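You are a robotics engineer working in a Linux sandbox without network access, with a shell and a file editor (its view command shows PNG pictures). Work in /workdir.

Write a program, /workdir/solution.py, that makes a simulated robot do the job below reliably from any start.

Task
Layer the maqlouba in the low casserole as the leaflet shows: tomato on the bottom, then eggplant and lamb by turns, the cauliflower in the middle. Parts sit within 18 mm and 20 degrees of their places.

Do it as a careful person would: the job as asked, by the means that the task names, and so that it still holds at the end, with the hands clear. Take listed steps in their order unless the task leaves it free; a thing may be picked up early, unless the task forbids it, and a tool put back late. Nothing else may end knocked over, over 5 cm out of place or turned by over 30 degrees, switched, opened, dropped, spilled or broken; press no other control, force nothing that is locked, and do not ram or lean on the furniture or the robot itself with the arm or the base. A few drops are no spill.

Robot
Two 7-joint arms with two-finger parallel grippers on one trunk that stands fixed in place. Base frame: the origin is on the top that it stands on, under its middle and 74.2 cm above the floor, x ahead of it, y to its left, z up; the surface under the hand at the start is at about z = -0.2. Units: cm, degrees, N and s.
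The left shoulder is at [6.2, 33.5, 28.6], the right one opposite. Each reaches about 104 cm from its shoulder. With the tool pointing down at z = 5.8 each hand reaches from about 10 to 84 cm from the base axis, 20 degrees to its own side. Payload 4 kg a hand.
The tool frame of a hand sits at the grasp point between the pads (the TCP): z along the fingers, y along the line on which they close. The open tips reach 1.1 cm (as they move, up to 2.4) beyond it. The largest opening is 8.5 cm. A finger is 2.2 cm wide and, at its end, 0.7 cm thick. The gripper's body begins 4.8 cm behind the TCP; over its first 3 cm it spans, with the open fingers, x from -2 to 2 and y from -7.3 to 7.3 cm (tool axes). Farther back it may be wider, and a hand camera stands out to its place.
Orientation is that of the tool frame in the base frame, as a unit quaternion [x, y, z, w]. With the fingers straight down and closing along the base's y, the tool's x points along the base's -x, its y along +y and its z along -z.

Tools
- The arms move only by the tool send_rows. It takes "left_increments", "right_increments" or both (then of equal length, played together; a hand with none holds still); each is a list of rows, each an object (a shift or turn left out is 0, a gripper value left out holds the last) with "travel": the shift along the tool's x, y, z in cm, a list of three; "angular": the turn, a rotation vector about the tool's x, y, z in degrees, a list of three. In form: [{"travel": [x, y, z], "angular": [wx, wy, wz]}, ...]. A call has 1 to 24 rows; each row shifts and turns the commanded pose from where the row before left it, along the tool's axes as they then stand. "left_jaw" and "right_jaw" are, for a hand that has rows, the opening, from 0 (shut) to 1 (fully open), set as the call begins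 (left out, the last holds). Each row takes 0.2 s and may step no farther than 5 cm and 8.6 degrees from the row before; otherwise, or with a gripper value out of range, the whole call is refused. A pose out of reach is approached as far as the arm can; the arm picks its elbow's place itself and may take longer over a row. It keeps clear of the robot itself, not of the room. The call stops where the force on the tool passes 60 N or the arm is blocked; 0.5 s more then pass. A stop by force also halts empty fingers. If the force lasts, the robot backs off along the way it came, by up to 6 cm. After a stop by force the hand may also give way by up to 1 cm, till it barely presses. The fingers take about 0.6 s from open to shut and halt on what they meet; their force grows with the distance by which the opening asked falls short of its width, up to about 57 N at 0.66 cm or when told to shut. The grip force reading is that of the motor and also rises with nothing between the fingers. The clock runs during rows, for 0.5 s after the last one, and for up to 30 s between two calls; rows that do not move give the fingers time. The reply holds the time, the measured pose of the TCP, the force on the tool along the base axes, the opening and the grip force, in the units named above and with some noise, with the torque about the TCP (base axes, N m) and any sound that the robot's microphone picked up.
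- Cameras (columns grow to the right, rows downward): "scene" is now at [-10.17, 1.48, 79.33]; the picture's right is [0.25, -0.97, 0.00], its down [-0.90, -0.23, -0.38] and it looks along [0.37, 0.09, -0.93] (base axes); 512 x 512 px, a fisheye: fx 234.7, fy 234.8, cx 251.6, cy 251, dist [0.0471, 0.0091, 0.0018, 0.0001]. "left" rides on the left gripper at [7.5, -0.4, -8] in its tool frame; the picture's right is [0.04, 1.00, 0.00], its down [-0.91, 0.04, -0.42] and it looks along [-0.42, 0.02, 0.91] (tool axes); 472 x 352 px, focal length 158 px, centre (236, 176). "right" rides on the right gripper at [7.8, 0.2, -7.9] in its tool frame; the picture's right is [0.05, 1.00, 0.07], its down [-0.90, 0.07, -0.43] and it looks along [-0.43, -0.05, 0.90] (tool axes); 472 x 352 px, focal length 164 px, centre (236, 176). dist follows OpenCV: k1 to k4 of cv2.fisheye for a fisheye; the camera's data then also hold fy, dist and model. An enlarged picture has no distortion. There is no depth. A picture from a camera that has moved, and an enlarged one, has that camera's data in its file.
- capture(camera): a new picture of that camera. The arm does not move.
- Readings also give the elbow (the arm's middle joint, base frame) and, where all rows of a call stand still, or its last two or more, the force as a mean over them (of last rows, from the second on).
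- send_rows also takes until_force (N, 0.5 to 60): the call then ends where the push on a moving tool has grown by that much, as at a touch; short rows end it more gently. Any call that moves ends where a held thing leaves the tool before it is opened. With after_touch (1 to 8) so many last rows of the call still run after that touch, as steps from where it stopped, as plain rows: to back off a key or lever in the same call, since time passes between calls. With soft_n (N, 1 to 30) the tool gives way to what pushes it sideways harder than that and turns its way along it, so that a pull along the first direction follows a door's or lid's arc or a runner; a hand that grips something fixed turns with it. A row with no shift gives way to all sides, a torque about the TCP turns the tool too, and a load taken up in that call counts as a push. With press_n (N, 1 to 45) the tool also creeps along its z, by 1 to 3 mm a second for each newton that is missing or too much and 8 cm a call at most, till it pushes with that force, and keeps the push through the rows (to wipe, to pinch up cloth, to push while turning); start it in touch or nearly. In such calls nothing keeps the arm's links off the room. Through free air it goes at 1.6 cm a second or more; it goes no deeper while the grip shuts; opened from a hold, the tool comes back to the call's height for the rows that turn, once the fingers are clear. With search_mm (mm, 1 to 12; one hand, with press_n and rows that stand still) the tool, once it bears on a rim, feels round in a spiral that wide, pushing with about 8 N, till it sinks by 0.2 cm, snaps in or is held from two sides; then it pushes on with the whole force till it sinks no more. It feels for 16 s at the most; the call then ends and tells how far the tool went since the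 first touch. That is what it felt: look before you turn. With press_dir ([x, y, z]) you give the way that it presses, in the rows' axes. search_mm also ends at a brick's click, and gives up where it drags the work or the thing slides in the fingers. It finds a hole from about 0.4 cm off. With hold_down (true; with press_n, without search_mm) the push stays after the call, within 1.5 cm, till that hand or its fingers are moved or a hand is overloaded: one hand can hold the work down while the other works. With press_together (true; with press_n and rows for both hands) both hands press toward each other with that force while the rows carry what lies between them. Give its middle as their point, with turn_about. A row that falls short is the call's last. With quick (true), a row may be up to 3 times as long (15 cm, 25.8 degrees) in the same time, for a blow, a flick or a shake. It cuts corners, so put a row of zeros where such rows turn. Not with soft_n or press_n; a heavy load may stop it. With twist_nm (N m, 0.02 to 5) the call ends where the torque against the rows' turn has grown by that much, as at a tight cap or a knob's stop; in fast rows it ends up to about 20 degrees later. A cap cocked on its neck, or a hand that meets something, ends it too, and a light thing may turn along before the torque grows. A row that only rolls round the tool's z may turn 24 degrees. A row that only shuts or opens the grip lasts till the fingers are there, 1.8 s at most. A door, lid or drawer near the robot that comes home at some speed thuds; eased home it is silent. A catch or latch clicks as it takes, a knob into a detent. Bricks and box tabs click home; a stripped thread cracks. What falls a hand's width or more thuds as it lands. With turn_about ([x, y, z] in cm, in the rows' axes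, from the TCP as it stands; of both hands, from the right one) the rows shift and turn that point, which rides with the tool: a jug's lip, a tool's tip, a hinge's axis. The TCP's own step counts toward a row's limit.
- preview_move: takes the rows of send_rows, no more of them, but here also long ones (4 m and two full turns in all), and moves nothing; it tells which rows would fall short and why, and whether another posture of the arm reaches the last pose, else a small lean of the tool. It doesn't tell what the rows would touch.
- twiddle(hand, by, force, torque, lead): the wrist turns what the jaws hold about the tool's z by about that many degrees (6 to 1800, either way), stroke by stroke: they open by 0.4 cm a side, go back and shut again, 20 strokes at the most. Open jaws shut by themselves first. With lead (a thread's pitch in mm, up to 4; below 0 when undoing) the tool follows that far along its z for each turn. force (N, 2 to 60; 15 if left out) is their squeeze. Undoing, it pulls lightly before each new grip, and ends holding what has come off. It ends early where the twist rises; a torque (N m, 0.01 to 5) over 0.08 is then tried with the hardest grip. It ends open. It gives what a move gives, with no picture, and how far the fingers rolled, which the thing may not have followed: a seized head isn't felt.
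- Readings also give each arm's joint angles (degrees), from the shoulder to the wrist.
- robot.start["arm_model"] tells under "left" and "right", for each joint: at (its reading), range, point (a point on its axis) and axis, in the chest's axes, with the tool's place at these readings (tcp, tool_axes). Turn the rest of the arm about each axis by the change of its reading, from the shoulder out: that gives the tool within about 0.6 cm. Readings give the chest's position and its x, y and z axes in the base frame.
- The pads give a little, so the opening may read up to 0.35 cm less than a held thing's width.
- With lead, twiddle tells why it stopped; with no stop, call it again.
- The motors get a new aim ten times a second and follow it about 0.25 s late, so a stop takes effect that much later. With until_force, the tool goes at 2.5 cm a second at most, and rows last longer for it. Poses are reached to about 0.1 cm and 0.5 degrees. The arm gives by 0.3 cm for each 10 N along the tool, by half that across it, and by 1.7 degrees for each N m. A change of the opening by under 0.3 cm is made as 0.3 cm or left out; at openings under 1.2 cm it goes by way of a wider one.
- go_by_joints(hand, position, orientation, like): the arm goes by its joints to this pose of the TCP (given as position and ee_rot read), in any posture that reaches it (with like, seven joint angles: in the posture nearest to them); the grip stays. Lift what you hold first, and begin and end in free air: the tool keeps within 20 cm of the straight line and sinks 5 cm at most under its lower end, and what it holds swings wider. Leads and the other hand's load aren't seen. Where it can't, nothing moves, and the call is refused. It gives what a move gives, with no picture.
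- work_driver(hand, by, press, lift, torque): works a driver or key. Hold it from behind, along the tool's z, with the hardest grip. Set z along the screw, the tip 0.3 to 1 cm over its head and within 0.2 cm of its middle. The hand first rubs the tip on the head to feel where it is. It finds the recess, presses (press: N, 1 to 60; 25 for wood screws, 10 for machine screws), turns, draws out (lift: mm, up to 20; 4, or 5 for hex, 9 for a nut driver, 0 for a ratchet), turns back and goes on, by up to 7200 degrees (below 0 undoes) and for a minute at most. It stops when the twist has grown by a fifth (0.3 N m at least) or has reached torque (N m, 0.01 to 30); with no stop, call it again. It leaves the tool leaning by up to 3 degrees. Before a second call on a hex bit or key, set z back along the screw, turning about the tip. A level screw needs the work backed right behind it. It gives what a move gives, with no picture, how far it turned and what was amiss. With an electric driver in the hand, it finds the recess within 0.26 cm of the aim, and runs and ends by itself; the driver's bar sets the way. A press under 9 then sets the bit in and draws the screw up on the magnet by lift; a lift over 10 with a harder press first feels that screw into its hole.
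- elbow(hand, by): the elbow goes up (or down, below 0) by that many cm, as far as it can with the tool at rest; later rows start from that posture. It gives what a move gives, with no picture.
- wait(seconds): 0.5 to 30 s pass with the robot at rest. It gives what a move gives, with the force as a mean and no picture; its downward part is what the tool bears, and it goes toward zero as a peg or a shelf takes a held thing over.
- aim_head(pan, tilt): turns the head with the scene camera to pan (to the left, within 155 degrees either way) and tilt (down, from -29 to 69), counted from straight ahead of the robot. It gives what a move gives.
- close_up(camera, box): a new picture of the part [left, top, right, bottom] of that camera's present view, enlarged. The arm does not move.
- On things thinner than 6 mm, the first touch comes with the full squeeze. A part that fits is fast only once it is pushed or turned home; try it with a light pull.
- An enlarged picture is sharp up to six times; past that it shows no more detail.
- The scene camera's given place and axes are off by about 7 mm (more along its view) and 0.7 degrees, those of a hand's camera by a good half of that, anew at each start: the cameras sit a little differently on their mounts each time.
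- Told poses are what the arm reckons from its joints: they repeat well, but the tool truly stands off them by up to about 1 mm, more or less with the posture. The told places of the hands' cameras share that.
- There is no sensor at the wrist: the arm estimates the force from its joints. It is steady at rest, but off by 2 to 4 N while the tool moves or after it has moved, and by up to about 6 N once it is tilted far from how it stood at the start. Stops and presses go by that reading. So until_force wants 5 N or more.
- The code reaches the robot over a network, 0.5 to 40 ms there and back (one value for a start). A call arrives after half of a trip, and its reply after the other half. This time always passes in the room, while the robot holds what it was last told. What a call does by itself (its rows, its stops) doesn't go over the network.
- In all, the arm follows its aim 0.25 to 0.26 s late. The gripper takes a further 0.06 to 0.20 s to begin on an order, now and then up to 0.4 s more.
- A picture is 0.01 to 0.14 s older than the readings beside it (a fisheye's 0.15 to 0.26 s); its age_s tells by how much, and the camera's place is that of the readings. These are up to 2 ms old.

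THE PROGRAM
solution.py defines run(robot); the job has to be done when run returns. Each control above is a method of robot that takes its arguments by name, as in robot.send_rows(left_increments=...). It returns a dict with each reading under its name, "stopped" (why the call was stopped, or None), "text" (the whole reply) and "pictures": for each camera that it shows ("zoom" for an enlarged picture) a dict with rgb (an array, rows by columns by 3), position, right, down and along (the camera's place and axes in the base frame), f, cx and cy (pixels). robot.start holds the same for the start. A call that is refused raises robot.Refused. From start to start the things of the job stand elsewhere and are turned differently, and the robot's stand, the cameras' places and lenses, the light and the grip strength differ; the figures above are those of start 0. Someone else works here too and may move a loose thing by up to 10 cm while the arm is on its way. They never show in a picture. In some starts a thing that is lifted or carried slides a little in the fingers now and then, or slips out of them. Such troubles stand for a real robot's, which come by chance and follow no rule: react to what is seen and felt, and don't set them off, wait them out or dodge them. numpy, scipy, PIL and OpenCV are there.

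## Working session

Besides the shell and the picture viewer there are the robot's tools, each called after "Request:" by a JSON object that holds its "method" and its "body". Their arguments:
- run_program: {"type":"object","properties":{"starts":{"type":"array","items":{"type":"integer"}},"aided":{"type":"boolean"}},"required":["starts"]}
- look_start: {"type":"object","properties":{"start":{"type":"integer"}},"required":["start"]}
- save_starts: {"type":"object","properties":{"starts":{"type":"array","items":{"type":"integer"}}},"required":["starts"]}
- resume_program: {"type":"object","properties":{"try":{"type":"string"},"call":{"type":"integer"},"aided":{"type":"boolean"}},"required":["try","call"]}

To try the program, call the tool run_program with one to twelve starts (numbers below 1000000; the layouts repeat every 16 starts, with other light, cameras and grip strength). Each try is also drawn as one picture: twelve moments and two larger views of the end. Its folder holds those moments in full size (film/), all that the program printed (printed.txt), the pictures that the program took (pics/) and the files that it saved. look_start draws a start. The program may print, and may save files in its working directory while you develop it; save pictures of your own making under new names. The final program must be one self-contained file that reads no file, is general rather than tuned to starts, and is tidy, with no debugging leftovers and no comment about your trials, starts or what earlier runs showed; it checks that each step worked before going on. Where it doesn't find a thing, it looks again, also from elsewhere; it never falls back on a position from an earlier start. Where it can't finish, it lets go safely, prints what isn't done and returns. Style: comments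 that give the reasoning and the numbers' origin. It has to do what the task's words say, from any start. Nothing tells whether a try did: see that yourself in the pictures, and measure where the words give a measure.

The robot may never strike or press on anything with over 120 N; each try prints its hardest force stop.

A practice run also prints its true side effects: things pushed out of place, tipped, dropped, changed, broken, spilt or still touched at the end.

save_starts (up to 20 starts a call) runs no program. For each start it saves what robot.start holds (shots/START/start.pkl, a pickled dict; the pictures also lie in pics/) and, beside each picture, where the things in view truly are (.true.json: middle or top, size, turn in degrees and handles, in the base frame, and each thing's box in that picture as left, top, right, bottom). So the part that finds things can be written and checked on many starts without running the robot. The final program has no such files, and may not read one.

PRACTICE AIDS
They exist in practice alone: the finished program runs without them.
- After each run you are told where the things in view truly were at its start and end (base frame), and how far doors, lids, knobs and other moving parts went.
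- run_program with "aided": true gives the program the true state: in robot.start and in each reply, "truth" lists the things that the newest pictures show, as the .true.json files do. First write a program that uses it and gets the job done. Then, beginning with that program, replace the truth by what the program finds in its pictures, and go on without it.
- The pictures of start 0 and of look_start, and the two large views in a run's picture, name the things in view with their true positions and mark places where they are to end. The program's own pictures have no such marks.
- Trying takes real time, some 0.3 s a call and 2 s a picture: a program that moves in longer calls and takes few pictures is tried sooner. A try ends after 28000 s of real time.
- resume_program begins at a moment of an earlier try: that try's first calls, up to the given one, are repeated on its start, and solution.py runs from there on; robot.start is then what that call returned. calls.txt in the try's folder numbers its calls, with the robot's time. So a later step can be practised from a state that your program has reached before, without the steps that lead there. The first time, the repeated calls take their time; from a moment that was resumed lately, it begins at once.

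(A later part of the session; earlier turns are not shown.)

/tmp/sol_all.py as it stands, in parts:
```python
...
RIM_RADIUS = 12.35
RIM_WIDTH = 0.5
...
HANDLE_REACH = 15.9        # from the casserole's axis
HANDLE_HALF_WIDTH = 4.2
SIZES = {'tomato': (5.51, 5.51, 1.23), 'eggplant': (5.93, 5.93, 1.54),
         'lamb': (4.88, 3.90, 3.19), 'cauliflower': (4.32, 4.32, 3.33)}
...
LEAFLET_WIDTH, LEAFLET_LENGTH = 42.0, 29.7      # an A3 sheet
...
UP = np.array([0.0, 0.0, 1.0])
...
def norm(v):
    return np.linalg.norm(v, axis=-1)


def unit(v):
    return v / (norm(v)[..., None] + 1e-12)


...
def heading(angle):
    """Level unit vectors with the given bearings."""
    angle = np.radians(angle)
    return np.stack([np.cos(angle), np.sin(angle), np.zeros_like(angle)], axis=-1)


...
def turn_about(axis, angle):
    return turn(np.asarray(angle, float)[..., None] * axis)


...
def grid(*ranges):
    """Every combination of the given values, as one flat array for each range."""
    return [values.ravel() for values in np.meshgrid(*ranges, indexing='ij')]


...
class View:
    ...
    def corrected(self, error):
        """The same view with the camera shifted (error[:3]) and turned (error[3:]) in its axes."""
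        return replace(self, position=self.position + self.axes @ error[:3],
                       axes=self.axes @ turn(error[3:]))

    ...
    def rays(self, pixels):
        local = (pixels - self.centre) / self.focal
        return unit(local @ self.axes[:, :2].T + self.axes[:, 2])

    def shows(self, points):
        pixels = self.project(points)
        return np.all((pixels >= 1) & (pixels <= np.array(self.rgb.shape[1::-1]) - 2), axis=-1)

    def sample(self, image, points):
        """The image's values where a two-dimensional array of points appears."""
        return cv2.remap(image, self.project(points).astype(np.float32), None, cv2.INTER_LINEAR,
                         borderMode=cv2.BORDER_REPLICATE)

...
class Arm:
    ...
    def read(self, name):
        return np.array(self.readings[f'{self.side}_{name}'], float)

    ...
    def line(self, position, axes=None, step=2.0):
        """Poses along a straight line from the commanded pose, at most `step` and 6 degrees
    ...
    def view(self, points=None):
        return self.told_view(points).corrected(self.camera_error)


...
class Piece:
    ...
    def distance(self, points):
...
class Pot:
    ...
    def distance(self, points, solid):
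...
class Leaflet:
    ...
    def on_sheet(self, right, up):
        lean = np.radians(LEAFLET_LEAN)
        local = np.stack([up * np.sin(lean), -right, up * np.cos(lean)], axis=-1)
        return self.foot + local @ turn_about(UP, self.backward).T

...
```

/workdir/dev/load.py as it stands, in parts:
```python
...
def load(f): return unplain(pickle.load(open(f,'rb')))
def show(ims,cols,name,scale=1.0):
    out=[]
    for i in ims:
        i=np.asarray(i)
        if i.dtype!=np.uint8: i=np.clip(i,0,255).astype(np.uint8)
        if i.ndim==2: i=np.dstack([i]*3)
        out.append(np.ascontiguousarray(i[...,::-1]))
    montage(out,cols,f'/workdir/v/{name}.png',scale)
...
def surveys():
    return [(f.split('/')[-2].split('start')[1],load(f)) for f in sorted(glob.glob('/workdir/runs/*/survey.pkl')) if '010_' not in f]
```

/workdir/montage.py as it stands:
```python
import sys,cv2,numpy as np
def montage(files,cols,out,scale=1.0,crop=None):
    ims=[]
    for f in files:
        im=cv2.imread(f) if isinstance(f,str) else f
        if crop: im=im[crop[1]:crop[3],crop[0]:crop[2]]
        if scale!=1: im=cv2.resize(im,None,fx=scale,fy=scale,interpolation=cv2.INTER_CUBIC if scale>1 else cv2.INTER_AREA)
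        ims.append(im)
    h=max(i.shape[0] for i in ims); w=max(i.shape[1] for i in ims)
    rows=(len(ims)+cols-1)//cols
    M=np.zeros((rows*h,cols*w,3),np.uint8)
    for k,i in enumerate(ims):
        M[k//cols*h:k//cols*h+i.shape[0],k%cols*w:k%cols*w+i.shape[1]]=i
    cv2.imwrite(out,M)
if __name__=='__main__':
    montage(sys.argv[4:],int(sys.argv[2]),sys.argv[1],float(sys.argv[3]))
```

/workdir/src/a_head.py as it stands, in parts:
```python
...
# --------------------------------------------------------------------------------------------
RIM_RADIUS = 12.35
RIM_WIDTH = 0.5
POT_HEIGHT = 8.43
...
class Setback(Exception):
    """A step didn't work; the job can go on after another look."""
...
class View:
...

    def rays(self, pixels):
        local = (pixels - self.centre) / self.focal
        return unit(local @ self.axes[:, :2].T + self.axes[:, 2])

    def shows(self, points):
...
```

View /workdir/v/potrect.png

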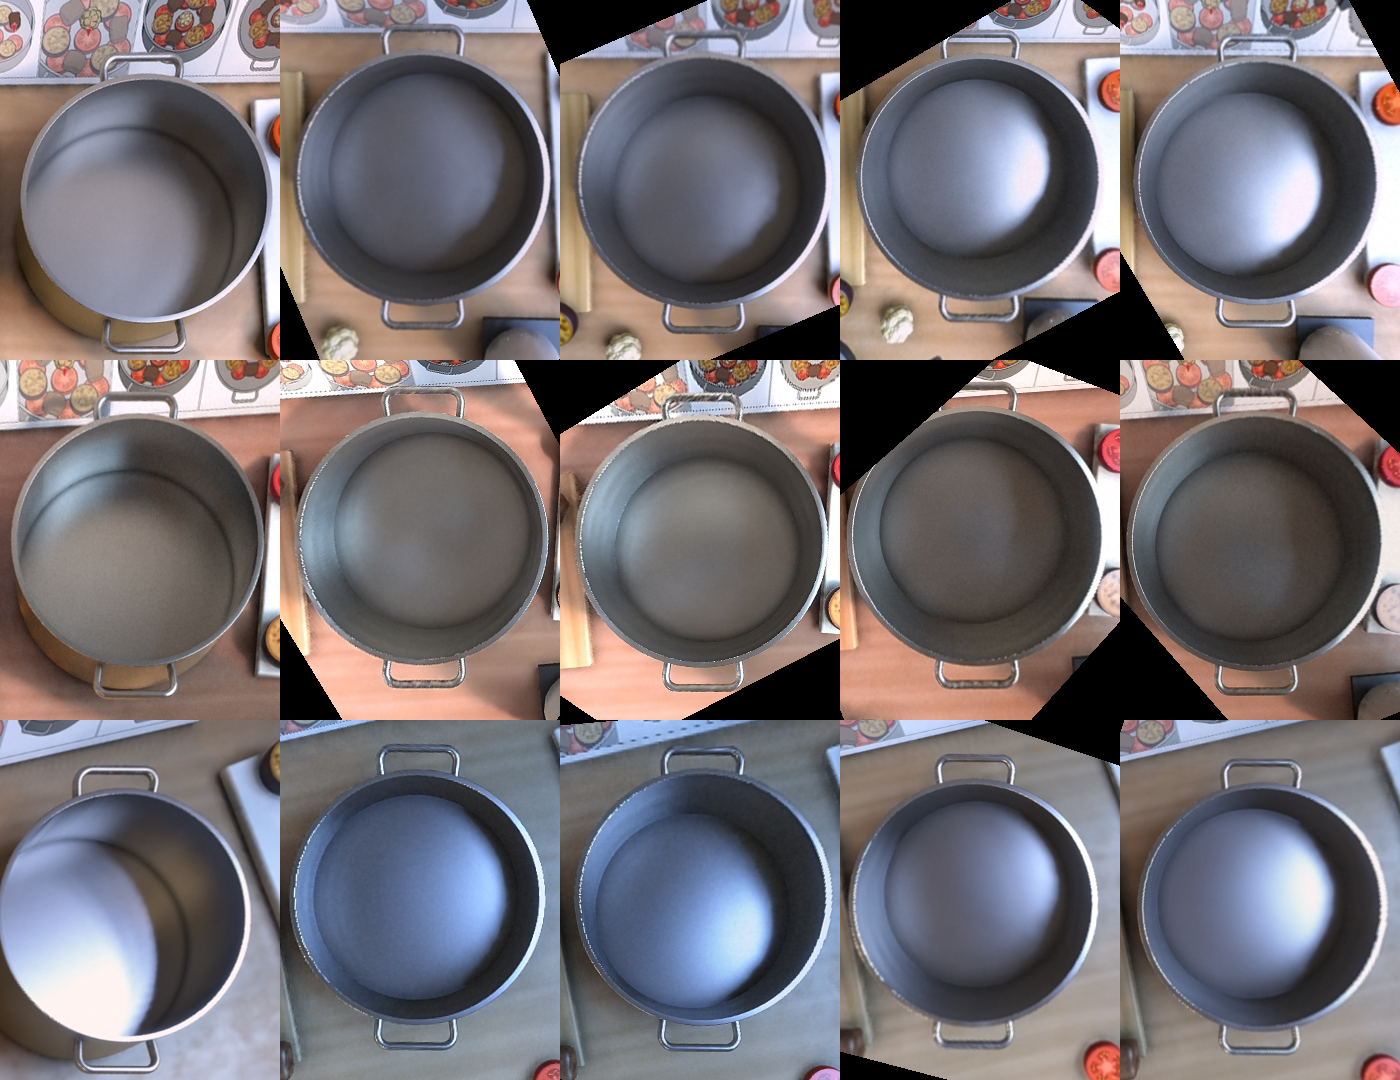

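View /workdir/v/leafrect.png

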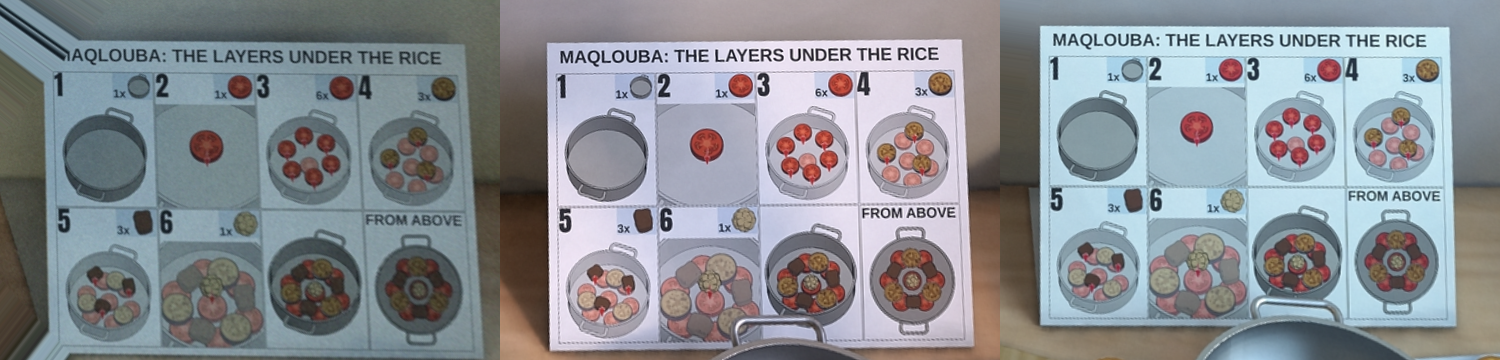

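```bash
cd /workdir && cat > src/d_see.py <<'E'
# --------------------------------------------------------------------------------------------
# Seeing: things are found by laying their outlines on the edges in pictures
# --------------------------------------------------------------------------------------------
def tones(rgb):
    """Log brightness and the log ratios red/green and green/blue. Shade and exposure shift only
    the first; the added 12 keeps the grain of dark parts small."""
    red, green, blue = np.moveaxis(np.log(rgb.astype(np.float32) + 12), -1, 0)
    return np.stack([(red + green + blue) / 3, red - green, green - blue], axis=-1)


def edge_field(rgb, blur, faint=0.12):
    """Edges as complex numbers whose angle is twice that of the edge's normal. Their size is 1/2
    for a step in tone of `faint` and at most 1, so a whole faint outline beats part of a strong
    one, and grain averages out. Colour counts double, since shadows hardly change it."""
    image = cv2.GaussianBlur(tones(rgb) * np.float32([1, 2, 2]), (0, 0), blur)
    down, right = np.gradient(image, axis=(0, 1))
    steps = ((right + 1j * down) * 2.5 * np.hypot(blur, 1)) ** 2
    peak = ndimage.maximum_filter(np.abs(steps).sum(axis=-1), 2 * int(blur + 1) + 1)
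    return (steps.sum(axis=-1) / (peak + faint ** 2)).astype(np.complex64)


class Edges:
    """The edges in a view, smoothed by `blur` (in cm at the distance of `point`)."""

    def __init__(self, view, point, blur):
        self.view = view
        self.pixels_per_cm = view.focal / norm(point - view.position)
        self.field = edge_field(view.rgb, max(blur * self.pixels_per_cm, 0.7))
        self.field[[0, -1]] = self.field[:, [0, -1]] = 0

    def project(self, line):
        """The middles and normals of the stretches of a line, in the picture."""
        pixels = self.view.project(line)
        return ((pixels[..., 1:, :] + pixels[..., :-1, :]) / 2,
                unit(np.diff(pixels, axis=-2))[..., ::-1] * [1, -1])

    def strength(self, pixels, normals, order=0):
        found = ndimage.map_coordinates(self.field, [pixels[..., 1], pixels[..., 0]], order=order)
        return (found * (normals[..., 0] - 1j * normals[..., 1]) ** 2).real

    def support(self, lines):
        """From about 0 to 1: how well each of many lines lies on edges."""
        return self.strength(*self.project(lines)).mean(axis=-1)

    def snap(self, line, reach):
        """For each stretch of a line: the best edge within `reach`, its normal and strength."""
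        pixels, normals = self.project(line)
        shares = np.linspace(-1, 1, 41)
        across = pixels[:, None] + shares[:, None] * normals[:, None] * reach * self.pixels_per_cm
        strength = self.strength(across, normals[:, None], order=1)
        # Nearer edges are preferred; the mean over the peak places the edge between pixels.
        best = np.argmax(strength * (1 - 0.4 * shares ** 2), axis=1)
        peak = np.maximum(strength[np.arange(len(best)), best], 0)
        close = np.abs(shares - shares[best, None]) * reach * self.pixels_per_cm < 2
        weights = close * (np.maximum(strength - 0.6 * peak[:, None], 0) + 1e-9)
        found = np.einsum('ij,ijk->ik', weights, across) / weights.sum(axis=1)[:, None]
        return found, normals, peak


def circle(centre, radius, count=36):
    return (np.asarray(centre)[..., None, :]
            + np.asarray(radius)[..., None, None] * heading(np.linspace(0, 360, count + 1)))


def polyline(corners, count):
    return np.concatenate([np.linspace(a, b, count, endpoint=False)
                           for a, b in zip(corners, corners[1:])] + [corners[-1:]])


def around(span, step):
    return np.arange(-round(span / step), round(span / step) + 1) * step


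def find_rim(view, pot, span, scale_span):
    """The casserole within `span` of a guess, at the guess's height, and how well it matches.
    First the rim is sought as one blurred ring, then by its outer and inner edge."""
    for blur, step, widths in ((0.3, 0.5, (0.5,)), (0.05, 0.1, (0, 1))):
        edges = Edges(view, pot.rim, blur)
        x, y, growth = grid(around(span, step), around(span, step),
                            around(scale_span, step / RIM_RADIUS))
        rims, scales = pot.rim + np.column_stack([x, y, 0 * x]), pot.scale + growth
        support = np.mean([edges.support(circle(rims, scales * (RIM_RADIUS - share * RIM_WIDTH)))
                           for share in widths], axis=0)
        pot = replace(pot, rim=rims[np.argmax(support)], scale=scales[np.argmax(support)])
        span, scale_span = 0.8, min(scale_span, 0.05)
    return pot, support.max()


def find_far_handle(views, pot, roughly):
    """The bearing of the handle that lies within 90 degrees of `roughly`."""
    # Each handle is a U of 0.8 cm wire, 1 cm under the rim; these are its outer and inner edge.
    shapes = [polyline(np.array([(12.8, half, -1), (far - 1, half, -1), (far, half - 1, -1),
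                                 (far, 0, -1), (far, 1 - half, -1), (far - 1, -half, -1),
                                 (12.8, -half, -1)]), 4) * [side, side, 1]
              for far, half in ((HANDLE_REACH, HANDLE_HALF_WIDTH),
                                (HANDLE_REACH - 0.8, HANDLE_HALF_WIDTH - 0.8)) for side in (1, -1)]
    bearings = roughly + around(90, 0.25)
    lines = pot.rim + pot.scale * np.einsum('bij,skj->bski', turn_about(UP, bearings), shapes)
    support = sum(Edges(view, pot.rim, 0.08).support(lines).mean(axis=1) for view in views)
    return bearings[np.argmax(ndimage.gaussian_filter1d(support, 2))]


def find_leaflet(view, pot):
    """The leaflet, which stands somewhere behind the casserole, and how well it matches."""
    corners = np.array([(-0.5, 0), (-0.5, 1), (0.5, 1), (0.5, 0), (-0.5, 0)])
    sheet = Leaflet(np.zeros(3), 0.0).on_sheet(
        *polyline(corners * [LEAFLET_WIDTH, LEAFLET_LENGTH], 10).T)
    backward, back, left = grid(around(70, 2), np.arange(12, 28, 0.6), around(12, 0.6))
    axes = turn_about(UP, backward)
    feet = [*pot.rim[:2], pot.table] + back[:, None] * axes[..., 0] + left[:, None] * axes[..., 1]
    support = Edges(view, pot.rim, 0.4).support(feet[:, None] + sheet @ np.swapaxes(axes, 1, 2))
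    return Leaflet(feet[np.argmax(support)], backward[np.argmax(support)]), support.max()


E
cat > dev/t_pot.py <<'E'
import sys,time; sys.path.insert(0,'dev')
from load import *
for n,D in surveys():
    t=[t for t in D['truth'] if t['name']=='low casserole'][0]
    c=np.array([*t['centre'][:2],t['foot_top_z'][1]]); s=t['size'][0]/24.7
    t0=time.time()
    pot,sup=find_rim(D['scene'],Pot(np.array([40,0,8.]),.97,0),40,.1)
    t1=time.time()
    pot2,sup2=find_rim(D['pot'],pot,1,.04)
    L,ls=find_leaflet(D['scene'],pot2); t2=time.time()
    h=find_far_handle([D['pot']],pot2,L.backward)
    print(n,pot.rim-c,round(pot.scale-s,3),round(sup,2),'|',pot2.rim-c,round(pot2.scale-s,3),round(sup2,2),'h',h-t['yaw']-90,round(t1-t0,1),round(t2-t1,1),end=' L ')
    lf=[t for t in D['truth'] if t['name']=='leaflet']
    if lf: print(L.foot-(np.array([*lf[0]['centre'][:2],lf[0]['foot_top_z'][0]])-9.65*heading(lf[0]['yaw']+90)),L.backward-lf[0]['yaw']-90,round(ls,2))
    else: print(L,ls)
E
python3 dev/t_pot.py; python3 -c "import scipy,cv2,numpy,sys;print(scipy.__version__,cv2.__version__,numpy.__version__,sys.version)"
```

```text
1 [-1.1  1.4  0.4] 0.035 0.61 | [-0.8  1.   0.4] 0.035 0.56 h 0.5 1.3 0.7 L [-0.2   0.83  0.08] 0.0 0.56
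14 [ 0.2  0.2 -0.4] 0.043 0.57 | [ 0.3  0.2 -0.4] 0.035 0.57 h 0.25 1.0 0.7 L [ 0.73  0.07 -0.73] 1.0 0.59
10 [-2.5 -0.7  0.6] 0.006 0.68 | [-2.2 -1.2  0.6] 0.015 0.55 h 0.75 0.9 0.7 L [-2.23 -1.36  0.5 ] 1.0 0.6
9 [-1.9 -0.2  0.3] 0.023 0.6 | [-1.9 -0.6  0.3] 0.015 0.49 h 1.0 1.1 0.7 L [-1.81 -0.91  0.25] 3.0 0.57
17 [-0.2  0.8  0.4] 0.019 0.6 | [0.  0.5 0.4] 0.01 0.61 h 0.0 1.2 0.7 L [1.2  0.37 0.29] 0.0 0.66
20 [-0.2  0.6  0.1] 0.031 0.64 | [0.  0.4 0.1] 0.031 0.58 h 0.5 1.1 0.7 L [ 0.28  0.4  -0.09] -1.0 0.67
29 [-0.7  1.1  0.8] 0.019 0.59 | [-0.4  0.8  0.8] 0.01 0.55 h -0.25 1.0 0.7 L [-0.05  0.71  0.79] 0.0 0.62
30 [-0.5 -0.9 -0.4] 0.027 0.56 | [-0.4 -1.2 -0.4] 0.019 0.54 h -0.25 1.0 0.8 L [ 1.23 -1.38 -0.59] 1.0 0.6
53 [-1.1  0.  -0.1] 0.01 0.55 | [-1.  -0.3 -0.1] 0.01 0.58 h 0.25 1.1 0.7 L [-0.26 -0.49 -0.12] 0.0 0.61
58 [-2.7  1.2  0.6] 0.006 0.66 | [-2.3  0.7  0.6] 0.015 0.55 h 2.0 1.1 0.7 L [-0.89  1.83  0.5 ] -1.0 0.61
1.16.1 4.12.0 2.3.5 3.13.15 (main, Aug  5 2026, 12:25:43) [GCC 15.3.0]
```

```bash
cd /workdir && cat > dev/t_cal.py <<'E'
import sys,time; sys.path.insert(0,'dev')
from load import *
def marks(v,pot):
    p,sup=find_rim(v,pot,2.5,.12)
    e=Edges(v,p.rim,.04); out=[]
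    for sh in (0,1):
        px,n,w=e.snap(circle(p.rim,p.scale*(RIM_RADIUS-sh*RIM_WIDTH),90),.25)
        out.append((px,w))
    return out,sup
ims=[]
for n,D in surveys()[2:]:
    t=[t for t in D['truth'] if t['name']=='low casserole'][0]
    c=np.array([*t['centre'][:2],t['foot_top_z'][1]]); s=t['size'][0]/24.7
    for side in ('left','right'):
        vs=[v for v,_ in D[side+'_pot']]
        M=[marks(v,Pot(c+[1,-1,.3],s,0)) for v in vs]
        def res(q,raw=False):
            r=[]
            for v,(m,_) in zip(vs,M):
                v=v.corrected(q[:6])
                for sh,(px,w) in enumerate(m):
                    d=v.rays(px); P=v.position+d*((q[8]-sh*0-v.position[2])/d[:,2:])
                    e=norm(P-q[6:9])-(q[9]-sh*q[10])
                    r.append(e if raw else e*w/.05)
            return np.array(r) if raw else np.concatenate(r+[q[:3]/.3*3,q[3:6]/.3*3])
        r=least_squares(res,np.r_[np.zeros(6),c,12.35*s,.5],loss='soft_l1')
        q=r.x; sd=np.sqrt(np.diag(np.linalg.inv(r.jac.T@r.jac)))
        print(n,side[0],np.round([m[1] for m in M],2),q[:6],q[6:9]-c,q[9:]/s,'rms',np.median(abs(res(q,1))).round(3),sd[[2,8]], find_far_handle([v.corrected(q[:6]) for v in vs],Pot(q[6:9],s,0),0)-t['yaw']-90)
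    v=vs[1].corrected(q[:6]); a,rr=np.meshgrid(np.arange(0,360,.3),np.arange(-1.2,.7,.02)); P=q[6:9]+(q[9]+rr)[...,None]*heading(a); ims.append(v.sample(v.rgb,P))
show(ims,1,'rim')
E
python3 dev/t_cal.py
```

```text
10 l [0.65 0.67 0.61 0.62] [ 0.24 -0.11  0.44 -0.09  0.22  0.01] [-0.02  0.08  0.03] [12.76  0.58] rms 0.027 [0.09 0.11] -0.75
10 r [0.58 0.58 0.65 0.62] [ 0.05 -0.34 -0.04  0.02 -0.12  0.02] [-0.08 -0.03  0.03] [12.72  0.54] rms 0.019 [0.11 0.14] -0.25
9 l [0.57 0.57 0.56 0.62] [ 0.18  0.16  0.01 -0.13  0.04 -0.01] [ 0.05 -0.02  0.47] [12.68  0.6 ] rms 0.029 [0.09 0.12] 0.0
9 r [0.61 0.55 0.59 0.56] [ 0.01  0.16  0.06 -0.01 -0.15 -0.1 ] [ 0.06  0.01 -0.61] [12.72  0.57] rms 0.035 [0.12 0.15] -0.25
17 l [0.64 0.65 0.64 0.59] [ 0.21  0.06 -0.39 -0.51 -0.18 -0.  ] [-0.    0.01  0.14] [12.7   0.57] rms 0.019 [0.09 0.11] -0.25
17 r [0.61 0.59 0.55 0.62] [-0.12 -0.02  0.    0.06 -0.04 -0.03] [-0.02 -0.07  0.47] [12.73  0.61] rms 0.026 [0.09 0.11] -0.5
20 l [0.6  0.61 0.61 0.6 ] [ 0.1   0.05  0.03 -0.15 -0.07  0.02] [ 0.07  0.06 -0.27] [12.78  0.56] rms 0.017 [0.09 0.12] 0.25
20 r [0.58 0.57 0.52 0.58] [-0.28  0.76  0.11  0.51  0.41 -0.01] [0.16 0.11 0.81] [12.76  0.56] rms 0.028 [0.18 0.21] 0.25
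29 l [0.57 0.58 0.67 0.58] [-0.08 -0.25 -0.03 -0.49  0.08 -0.01] [-0.   -0.04 -0.31] [12.76  0.63] rms 0.022 [0.11 0.13] 0.5
29 r [0.62 0.64 0.65 0.65] [-0.15  0.37  0.04 -0.09  0.05 -0.04] [ 0.   -0.07  0.51] [12.76  0.61] rms 0.021 [0.11 0.13] 0.0
30 l [0.62 0.62 0.57 0.67] [-0.39  0.28  0.05  0.22 -0.06 -0.12] [ 0.09 -0.01  0.66] [12.69  0.57] rms 0.031 [0.12 0.15] 0.25
30 r [0.63 0.62 0.65 0.62] [ 0.01 -0.19 -0.06  0.08  0.67 -0.02] [ 0.01  0.03 -0.05] [12.74  0.58] rms 0.021 [0.12 0.14] 0.0
53 l [0.63 0.59 0.64 0.66] [ 0.26  0.01  0.01  0.14 -0.18  0.04] [0.1  0.02 0.21] [12.79  0.58] rms 0.038 [0.09 0.11] 0.0
53 r [0.62 0.61 0.59 0.59] [ 0.14  0.07  0.03 -0.01  0.25 -0.  ] [0.09 0.05 0.06] [12.79  0.57] rms 0.021 [0.1  0.12] 0.0
58 l [0.7  0.68 0.61 0.7 ] [ 0.07 -0.26  0.01  0.04  0.31 -0.02] [-0.03  0.05  0.1 ] [12.72  0.55] rms 0.027 [0.06 0.1 ] -0.5
58 r [0.62 0.59 0.6  0.62] [ 0.34 -0.44 -0.06  0.07  0.37  0.  ] [-0.06  0.07 -0.77] [12.74  0.58] rms 0.037 [0.12 0.15] -0.25
```

View /workdir/v/rim.png

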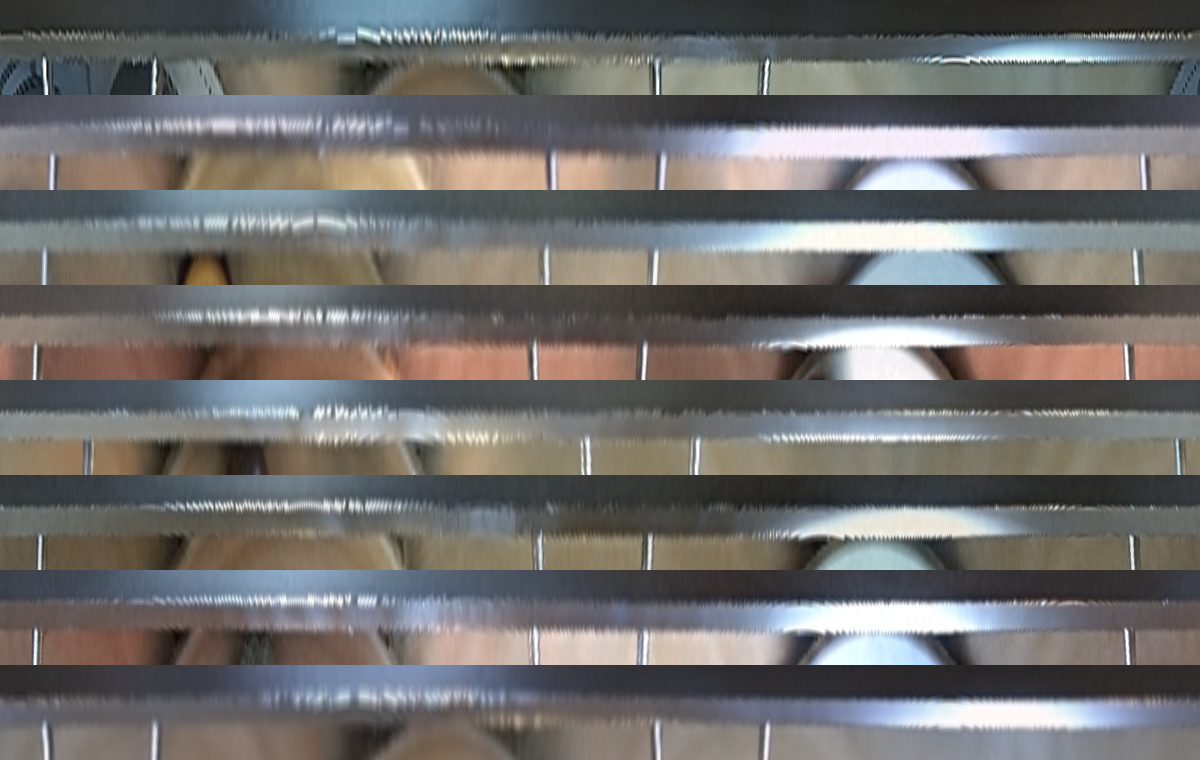

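```bash
cd /workdir && sed -i 's/^RIM_RADIUS = 12.35/RIM_RADIUS = 12.75/; s/^RIM_WIDTH = 0.5$/RIM_WIDTH = 0.58/' src/a_head.py && cat >> src/d_see.py <<'E'
def fit_rim(views, pot, height_doubt, camera_doubt):
    """Fit the rim, and with it the error of the camera's mounting, to views from one hand.

    The doubts say by how much the rim's height and the mounting (cm and degrees) may be off.
    """
    marks = []
    for view in views:
        seen, support = find_rim(view, pot, 12, 0.08)
        if support < RIM_SEEN:
            raise Setback("the casserole's rim isn't seen")
        edges = Edges(view, seen.rim, 0.04)
        for radius in (RIM_RADIUS, RIM_RADIUS - RIM_WIDTH):
            pixels, _, strength = edges.snap(circle(seen.rim, seen.scale * radius, 90), 0.25)
            marks.append((view, radius, pixels, strength))

    def misfit(values):
        error, rim, scale = values[:6], values[6:9], values[9]
        parts = [error / camera_doubt, [(rim[2] - pot.rim[2]) / height_doubt]]
        for view, radius, pixels, strength in marks:
            hits = view.corrected(error).on_level(pixels, rim[2])
            parts.append(softened((norm(hits - rim) - scale * radius) / 0.05) * strength / 4)
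        return np.concatenate(parts)

    fit = least_squares(misfit, [*np.zeros(6), *seen.rim, pot.scale])
    # Edges lie about 0.03 cm from a good fit.
    if np.median(np.abs(fit.fun)) > 0.2:
        raise Setback("the views of the casserole don't agree")
    error, pot = fit.x[:6], replace(pot, rim=fit.x[6:9], scale=fit.x[9])
    pot.far_handle = find_far_handle([view.corrected(error) for view in views], pot, pot.far_handle)
    return pot, error


E
python3 - <<'E'
s=open('src/d_see.py').read()
s=s.replace('''def find_rim(''','''def softened(misfit):
    """Squared, this grows only with the logarithm beyond 1, so that stray edges count little."""
    return np.sign(misfit) * np.sqrt(np.log1p(misfit ** 2))


def find_rim(''',1).replace('''def tones(''','''RIM_SEEN = 0.25     # the rim's support is about 0.6 in full view; other things reach 0.15


def tones(''',1)
open('src/d_see.py','w').write(s)
s=open('src/a_head.py').read()
s=s.replace('''    def rays(self, pixels):
        local = (pixels - self.centre) / self.focal
        return unit(local @ self.axes[:, :2].T + self.axes[:, 2])
''','''    def on_level(self, pixels, height):
        """Where the rays through pixels of an undistorted picture meet a level plane."""
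        rays = (pixels - self.centre) / self.focal @ self.axes[:, :2].T + self.axes[:, 2]
        return self.position + rays * (height - self.position[2]) / rays[..., 2:]
''')
open('src/a_head.py','w').write(s)
E
cat > dev/prep.py <<'E'
import sys,time; sys.path.insert(0,'dev')
from load import *
cal={}
for n,D in surveys():
    t=[t for t in D['truth'] if t['name']=='low casserole'][0]
    c=np.array([*t['centre'][:2],t['foot_top_z'][1]]); s=t['size'][0]/24.7
    for side in ('left','right'):
        t0=time.time()
        p,e=fit_rim([v for v,_ in D[side+'_pot']],Pot(c+[2,-1,0],s*1.02,0),.02,.35)
        cal[n,side]=e; print(n,side,e,p.rim-c,round(p.scale/s,3),p.far_handle-t['yaw']-90,round(time.time()-t0,1))
    pot,sup=find_rim(D['scene'],Pot(np.array([40,0,c[2]]),.97,0),40,.1); pot,_=find_rim(D['pot'],pot,1,.04)
    L,_=find_leaflet(D['scene'],pot)
    cal[n]=dict(shift=c-pot.rim,pot=(c,s,t['yaw']+90),leaflet=(L.foot+c-pot.rim,L.backward))
pickle.dump(cal,open('dev/cal.pkl','wb'))
E
python3 dev/prep.py
```

```text
1 left [-0.15 -0.22  0.15 -0.38  0.01  0.13] [ 0.12 -0.05  0.  ] 1.008 0.5 0.7
1 right [-0.31  0.07  0.29 -0.01 -0.15 -0.05] [-0.02 -0.01  0.  ] 1.003 0.0 0.6
14 left [-0.2   0.2   0.38 -0.05 -0.29 -0.03] [ 0.01 -0.03  0.  ] 1.006 -0.25 0.7
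14 right [-0.35  0.22  0.07 -0.35  0.29 -0.11] [ 0.01 -0.06  0.  ] 1.002 0.0 0.7
10 left [ 0.26 -0.01  0.29  0.03  0.18  0.  ] [-0.01  0.07  0.  ] 1.007 -0.75 0.7
10 right [ 0.04 -0.3  -0.07  0.07 -0.09  0.02] [-0.08 -0.03  0.  ] 1.001 -0.25 0.6
9 left [ 0.11  0.04  0.23 -0.14  0.14  0.02] [ 0.05 -0.03  0.  ] 1.0 0.0 0.7
9 right [-0.02  0.37 -0.28 -0.04 -0.11 -0.02] [ 0.06 -0.02 -0.  ] 0.989 -0.25 0.7
17 left [ 0.15  0.11 -0.3  -0.38 -0.08  0.03] [ 0.01 -0.02  0.  ] 0.998 -0.25 0.6
17 right [-0.14 -0.17  0.27  0.07 -0.03 -0.03] [-0.02 -0.06  0.  ] 1.003 -0.5 0.7
20 left [ 0.07  0.18 -0.15 -0.12 -0.03  0.02] [ 0.07  0.05 -0.  ] 1.001 0.25 0.7
20 right [-0.06  0.22  0.63  0.17  0.13 -0.  ] [0.15 0.1  0.  ] 1.004 0.25 0.7
29 left [-0.08 -0.02 -0.19 -0.27  0.08 -0.01] [-0.   -0.04 -0.  ] 0.995 0.5 0.6
29 right [-0.15  0.17  0.4  -0.12  0.01 -0.03] [-0.   -0.07  0.  ] 1.004 0.0 0.6
30 left [-0.33 -0.04  0.35  0.06 -0.2  -0.07] [ 0.08 -0.04  0.  ] 1.005 0.0 0.7
30 right [ 0.11 -0.17 -0.11  0.08  0.48  0.03] [ 0.01  0.03 -0.  ] 1.0 0.0 0.6
53 left [ 0.17 -0.03  0.08  0.17 -0.05  0.05] [ 0.1  -0.01  0.  ] 1.006 0.0 0.6
53 right [ 0.18  0.06  0.09 -0.    0.18  0.02] [0.08 0.05 0.  ] 1.004 -0.25 0.6
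58 left [ 0.11 -0.23  0.    0.09  0.22  0.01] [-0.02  0.02  0.  ] 1.002 -0.5 0.6
58 right [ 0.37 -0.18 -0.51  0.04  0.26  0.05] [-0.06  0.06 -0.  ] 0.991 -0.5 0.6
```

```bash
cd /workdir && sed -i 's| \* strength / 4)| * strength)|; s|np.abs(fit.fun)) > 0.2|np.abs(fit.fun)) > 0.7|' src/d_see.py && sed -i 's/,.02,.35)/,.02,.4)/' dev/prep.py && python3 dev/prep.py
```

```text
1 left [-0.2  -0.5   0.4  -0.66 -0.04  0.61] [ 0.14 -0.04 -0.  ] 0.997 -0.25 0.7
1 right [-0.3   0.05  0.42  0.01 -0.17 -0.07] [-0.02 -0.01  0.  ] 0.999 0.0 0.6
14 left [-0.17  0.2   0.51 -0.03 -0.4   0.14] [ 0.01 -0.03  0.  ] 1.002 -0.5 0.6
14 right [-0.55  0.1   0.09 -0.54  0.6  -0.03] [ 0.   -0.06  0.03] 1.0 0.0 0.6
10 left [ 0.32 -0.1   0.43 -0.08  0.18 -0.4 ] [-0.02  0.06 -0.  ] 1.001 -0.25 0.6
10 right [ 0.04 -0.35 -0.07 -0.02 -0.19  0.28] [-0.08 -0.03  0.  ] 1.001 -0.75 0.6
9 left [ 0.08 -0.03  0.3  -0.22  0.16  0.11] [ 0.05 -0.03  0.  ] 0.997 0.0 0.6
9 right [ 0.02  0.48 -0.42  0.05 -0.14 -0.07] [ 0.06 -0.02 -0.  ] 0.995 -0.25 0.6
17 left [ 0.19  0.01 -0.35 -0.54 -0.16  0.09] [ 0.01 -0.01  0.  ] 0.999 -0.5 0.6
17 right [-0.13 -0.22  0.39  0.05 -0.   -0.2 ] [-0.02 -0.06  0.  ] 0.998 -0.25 0.6
20 left [ 0.07  0.19 -0.21 -0.13 -0.09  0.11] [ 0.07  0.05 -0.  ] 1.003 0.0 0.6
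20 right [-0.1   0.36  0.9   0.54  0.24 -0.02] [0.16 0.11 0.  ] 0.997 0.25 0.6
29 left [-0.07 -0.16 -0.28 -0.54  0.12 -0.18] [-0.   -0.03 -0.  ] 0.997 0.5 0.6
29 right [-0.15  0.14  0.52 -0.11  0.04 -0.14] [-0.   -0.07  0.  ] 0.999 0.0 0.6
30 left [-0.32 -0.06  0.49  0.11 -0.24  0.02] [ 0.08 -0.04  0.  ] 1.0 0.0 0.6
30 right [-0.01 -0.18 -0.15  0.05  0.72 -0.14] [0.01 0.03 0.  ] 1.001 0.25 0.6
53 left [ 0.16  0.02  0.13  0.25 -0.13  0.45] [ 0.1  -0.01  0.  ] 1.004 -0.25 0.6
53 right [0.15 0.06 0.11 0.01 0.22 0.02] [0.08 0.05 0.  ] 1.003 -0.25 0.6
58 left [ 0.12 -0.29  0.04  0.04  0.33 -0.38] [-0.02  0.02  0.  ] 1.0 -0.25 0.5
58 right [ 0.3  -0.09 -0.75  0.07  0.41 -0.09] [-0.05  0.05 -0.  ] 0.999 -0.25 0.5
```

```bash
cd /workdir && cat > dev/spot1.py <<'E'
import sys,time; sys.path.insert(0,'dev')
from load import *
cal=pickle.load(open('dev/cal.pkl','rb'))
CELL=0.15
def top(view,centre,span):
    x,y=np.meshgrid(around(span,CELL/2),around(span,CELL/2))
    P=centre+np.stack([x,y,0*x],-1)
    return cv2.pyrDown(view.sample(view.rgb,P)),P[::2,::2]
def spot(view,centre,span,thr=.15,faint=.12):
    rgb,P=top(view,centre,span)
    f=edge_field(rgb,1.0,faint)*view.shows(P)
    best=[]
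    for radii in ((1.8,2.5),(2.1,2.9),(2.5,3.4)):
        sides=[]
        for a in np.radians(np.arange(0,360,15)):
            r=(f*np.exp(-2j*a).astype(np.complex64)).real
            r=np.maximum(2*r-np.abs(f),0)
            r=cv2.GaussianBlur(r,(0,0),.8)
            sides.append(np.max([np.roll(r,(-round(d*np.sin(a)),-round(d*np.cos(a))),(0,1)) for d in np.arange(radii[0]/CELL,radii[1]/CELL)],0))
        sides=np.array(sides)
        best.append(np.sqrt(sides+.01).mean(0)**2)
    sc=cv2.GaussianBlur(np.max(best,0),(0,0),1)
    pk=np.argwhere((sc==ndimage.maximum_filter(sc,int(5/CELL)))&(sc>thr))
    return [(sc[i,j],P[i,j],rgb[max(i-30,0):i+30,max(j-30,0):j+30]) for i,j in pk],sc,rgb
if __name__=='__main__':
  fp=[];tp=[]
  for n,D in surveys():
    C=cal[n]; c,s,yaw=C['pot']; L=Leaflet(*C['leaflet']); pot=Pot(c,s,yaw)
    T=[t for t in D['truth'] if t['name'].split()[0] in SIZES]
    TP=np.array([t['centre'] for t in T]); b=np.zeros((len(T),2)); F=[]
    cs=[c*[1,1,0]+heading(yaw)*x+heading(yaw+90)*y for x in(-19,17) for y in(-40,0,40)]
    vs=[(replace(v,position=v.position+C['shift']),p,0) for v,p in zip(D['tiles'],cs)]
    for side,sg in(('left',1),('right',-1)):
        vs+=[(v.corrected(cal[n,side]),np.array([x,y*sg,0.]),1) for v,(x,y) in zip(D[side+'_tiles'],((12,52),(14,12)))]
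    t0=time.time()
    for v,p,k in vs:
        found,sc,rgb=spot(v,p+[0,0,pot.table+2],25.5)
        for q,P,im in found:
            d=norm((TP-P)[:,:2]); i=d.argmin()
            if d[i]<2.5: b[i,k]=max(b[i,k],q); tp.append((q,im,T[i]['name'],d[i]))
            else:
                ray=np.linspace(P,v.position,40)
                if L.distance(ray).min()>0 and pot.distance(ray,True).min()>0 and L.local(P)[0]<20: F.append(q); fp.append((q,im))
    print(n,' '.join(f"{t['name'][0]}{x[0]*100:.0f}/{x[1]*100:.0f}" for t,x in zip(T,b)),'F',np.sort(F)[::-1][:6],round(time.time()-t0,1))
  fp.sort(key=lambda x:-x[0]); tp.sort(key=lambda x:x[0])
  def lab(x):
    im=cv2.resize(x[1],(90,90)); cv2.putText(im,f'{x[0]*100:.0f}',(2,12),0,.45,(0,255,0),1); return im
  show([lab(x) for x in fp[:48]+tp[:48]],16,'spot')
  print(np.percentile([x[3] for x in tp],[50,90,99]))
E
python3 dev/spot1.py
```

```text
1 t68/63 t15/56 t69/0 t70/0 t71/52 t71/70 t69/0 e72/0 l45/39 e70/0 l41/41 e67/0 l41/48 c40/0 F [0.3  0.3  0.27 0.26 0.26 0.25] 0.9
14 t71/0 t71/72 t46/71 t74/73 t71/70 t74/0 t71/0 e70/0 l31/34 e72/76 l44/0 e74/0 l38/0 c43/50 F [0.26 0.26 0.24 0.24 0.24 0.23] 0.9
10 t53/0 t53/0 t63/0 t48/0 t60/0 t72/71 t64/0 e71/69 l42/47 e70/0 l43/46 e69/29 l32/41 c38/0 F [0.3  0.28 0.24 0.24 0.23 0.23] 0.9
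9 t58/72 t26/69 t72/0 t74/71 t66/27 t74/0 t69/0 e74/69 l48/34 e54/61 l36/37 e65/16 l48/48 c35/39 F [0.29 0.28 0.27 0.25 0.25 0.24] 0.9
17 t70/70 t16/69 t53/18 t71/0 t72/48 t73/71 t72/0 e74/0 l44/40 e72/0 l45/40 e68/0 l41/43 c41/0 F [0.31 0.28 0.28 0.27 0.25 0.22] 0.9
20 t72/68 t18/71 t31/64 t25/70 t68/68 t69/0 t65/0 e71/68 l36/37 e72/71 l36/39 e70/67 l43/0 c41/0 F [0.27 0.27 0.25 0.24 0.24 0.23] 0.9
29 t72/72 t0/61 t72/57 t71/72 t71/0 t71/28 e72/66 l42/16 e67/73 l44/44 e66/0 l37/40 c46/0 t0/71 F [0.27 0.25 0.25 0.24 0.24 0.24] 0.9
30 t71/0 t72/71 t51/70 t76/73 t73/71 t75/0 t73/0 e72/0 l30/36 e73/76 l47/0 e73/0 l42/0 c44/51 F [0.3  0.26 0.24 0.24 0.24 0.23] 0.9
53 t69/70 t69/73 t69/71 t72/72 t60/0 t66/62 e70/27 l37/0 e72/73 l40/42 e69/18 l40/0 c44/0 t18/61 F [0.34 0.32 0.27 0.26 0.25 0.24] 0.9
58 t54/17 t58/0 t66/0 t51/0 t62/0 t71/70 t68/0 e72/71 l38/49 e71/0 l46/50 e70/36 l35/39 c35/16 F [0.32 0.3  0.29 0.29 0.28 0.25] 0.9
[0.48 1.06 2.16]
```

View /workdir/v/spot.png

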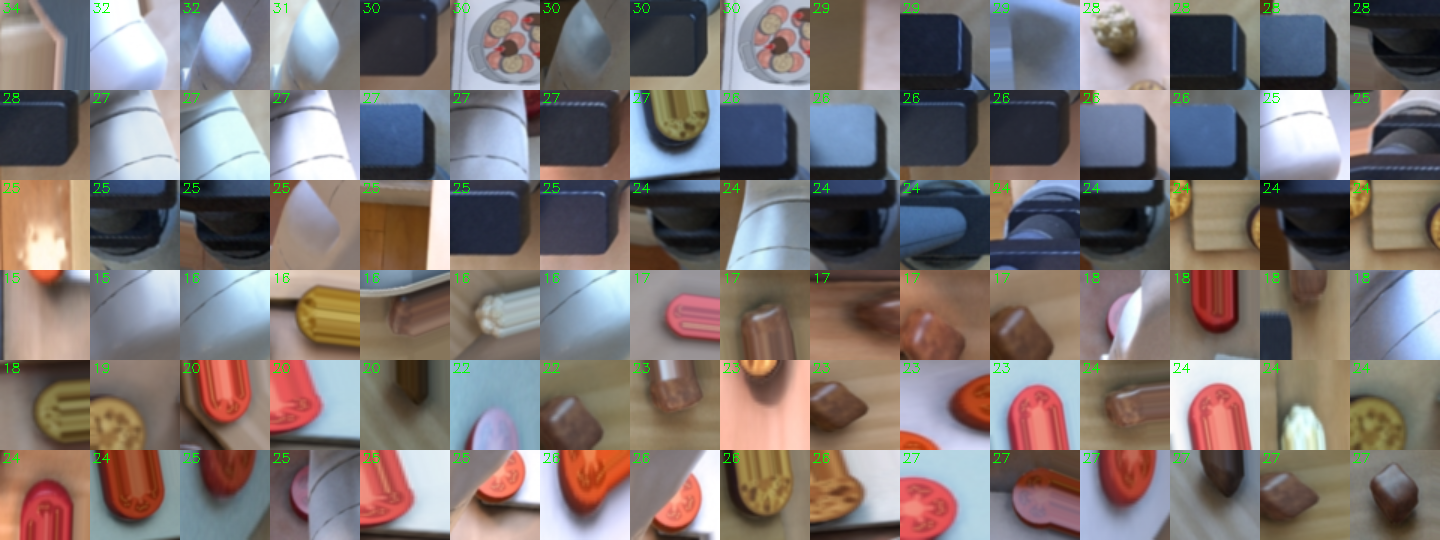

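```bash
cd /workdir && cat > dev/col.py <<'E'
import sys,time; sys.path.insert(0,'dev')
from load import *
from spot1 import *
X=[]
for n,D in surveys():
    C=cal[n]
    T=[t for t in D['truth'] if t['name'].split()[0] in SIZES]
    vs=[(replace(v,position=v.position+C['shift']),0) for v in D['tiles']]
    for side,kind,c,aim,views in D.get('close',[]): vs+=[(v.corrected(cal[n,side]),1) for v in views]
    for v,k in vs:
        for t in T:
            c=np.array(t['centre'])+[0,0,t['size'][2]*.3]
            if not v.shows(circle(c,3)).all(): continue
            f,sc,rgb=spot(v,c,6,.3)
            if not f: continue
            rgb,P=top(v,c,6); r=norm(P-c); to=tones(rgb)
            i=to[r<1.7]; o=to[(r>4)&(r<6)]
            hp=(to[...,0]-cv2.GaussianBlur(to[...,0],(0,0),2))[r<1.6]
            X.append((list(SIZES).index(t['name'].split()[0]),k,*np.median(i,0),*np.median(o,0),np.median(abs(hp))))
X=np.array(X); np.save('dev/col.npy',X)
cols=[(255,0,0),(200,180,0),(90,40,0),(0,160,255)]
def sc(x,y,xr,yr,lab):
    im=np.full((500,500,3),255,np.uint8)
    for g in np.arange(-3,7,.2):
        a=int((g-xr[0])/(xr[1]-xr[0])*500); b=int(500-(g-yr[0])/(yr[1]-yr[0])*500)
        cv2.line(im,(a,0),(a,500),(220,)*3); cv2.line(im,(0,b),(500,b),(220,)*3); cv2.putText(im,f'{g:.1f}',(a,495),0,.35,(0,0,0)); cv2.putText(im,f'{g:.1f}',(0,b),0,.35,(0,0,0))
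    for a,b,k,c in zip(x,y,X[:,0],X[:,1]): cv2.circle(im,(int((a-xr[0])/(xr[1]-xr[0])*500),int(500-(b-yr[0])/(yr[1]-yr[0])*500)),3,cols[int(k)],-1 if c else 1)
    cv2.putText(im,lab,(40,15),0,.5,(0,0,0)); return im
show([sc(X[:,3],X[:,4],(-.3,1.5),(-.4,1.5),'rg vs gb'),sc(X[:,3]-X[:,6],X[:,2]-X[:,5],(-.6,1.6),(-1.4,1),'drg vs dlum'),sc(X[:,8]*10,X[:,2],(0,1.4),(3.6,5.7),'tex vs lum')],3,'col')
E
python3 dev/col.py
```

```text
(no output)
```

View /workdir/v/col.png

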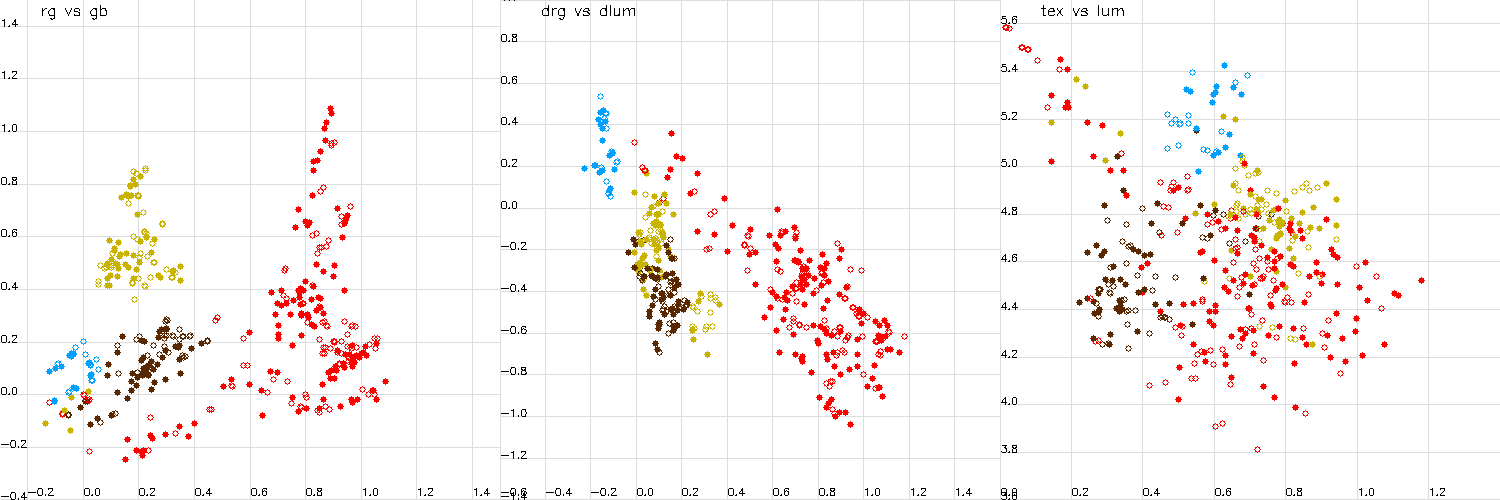

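```bash
cd /workdir && cat > dev/t_ov.py <<'E'
import sys,time; sys.path.insert(0,'dev')
from load import *
import json
cal=pickle.load(open('dev/cal.pkl','rb'))
L=json.load(open('dev/layouts.json'))
for k in('lamb','caul'): print(k,[t['tilt'] for v in L.values() for t in v if t['name'].startswith(k)])
print([t['size'] for t in L['3'] if t['name'][:4] in('lamb','eggp')])
ims={k:[] for k in SIZES}
for n,D in surveys():
    for side,kind,c,aim,views in D.get('close',[]):
        t=min(D['truth'],key=lambda t:norm(np.array(t['centre'])-c))
        if t['tilt']>8: continue
        for v in views:
            v=v.corrected(cal[n,side]); s=np.array(t['size']); R=turn_about(UP,t['yaw'])
            x,y=np.meshgrid(around(4,.04),-around(4,.04)); top=c+[0,0,s[2]/2*(kind in('tomato','eggplant'))]
            im=v.sample(v.rgb,top+np.stack([x,y,0*x],-1)@R.T).copy()
            def mark(P,col):
                Q=(v.on_level(v.project(P),top[2])-top)@R
                for q in Q: cv2.circle(im,(int(round(100+q[0]/.04)),int(round(100-q[1]/.04))),1,col,-1)
            if kind in('tomato','eggplant'): mark(circle(top,s[0]/2,16),(0,255,0)); mark(circle(c-[0,0,s[2]/2],s[0]/2,16),(0,255,255))
            else: mark(c+np.column_stack(grid((-.5,.5),(-.5,.5),(.5,)))*s@R.T,(0,255,0)); mark(c+np.column_stack(grid((-.5,.5),(-.5,.5),(-.5,)))*s@R.T,(0,255,255))
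            ims[kind].append(im)
show(ims['tomato'][::11][:8]+ims['eggplant'][::5][:8]+ims['lamb'][::2][:16]+ims['cauliflower'][::2][:8],8,'ov')
E
python3 dev/t_ov.py
```

```text
lamb [0, 0, 0, 0, 0, 0, 0, 0, 0, 0, 0, 0, 0, 0, 0, 0, 0, 80, 0, 0, 0, 0, 0, 0, 3, 0, 0, 0, 0, 0, 0, 0, 0, 0, 0, 0, 0, 0, 0, 0, 0, 0, 0, 0, 0, 0, 0, 0]
caul [0, 0, 0, 0, 0, 0, 0, 0, 0, 0, 0, 0, 0, 0, 0, 0]
[[5.9, 5.9, 1.5], [4.8, 3.9, 3.2], [5.9, 5.9, 1.5], [4.8, 3.9, 3.2], [5.9, 5.9, 1.5], [4.8, 3.9, 3.2]]
```

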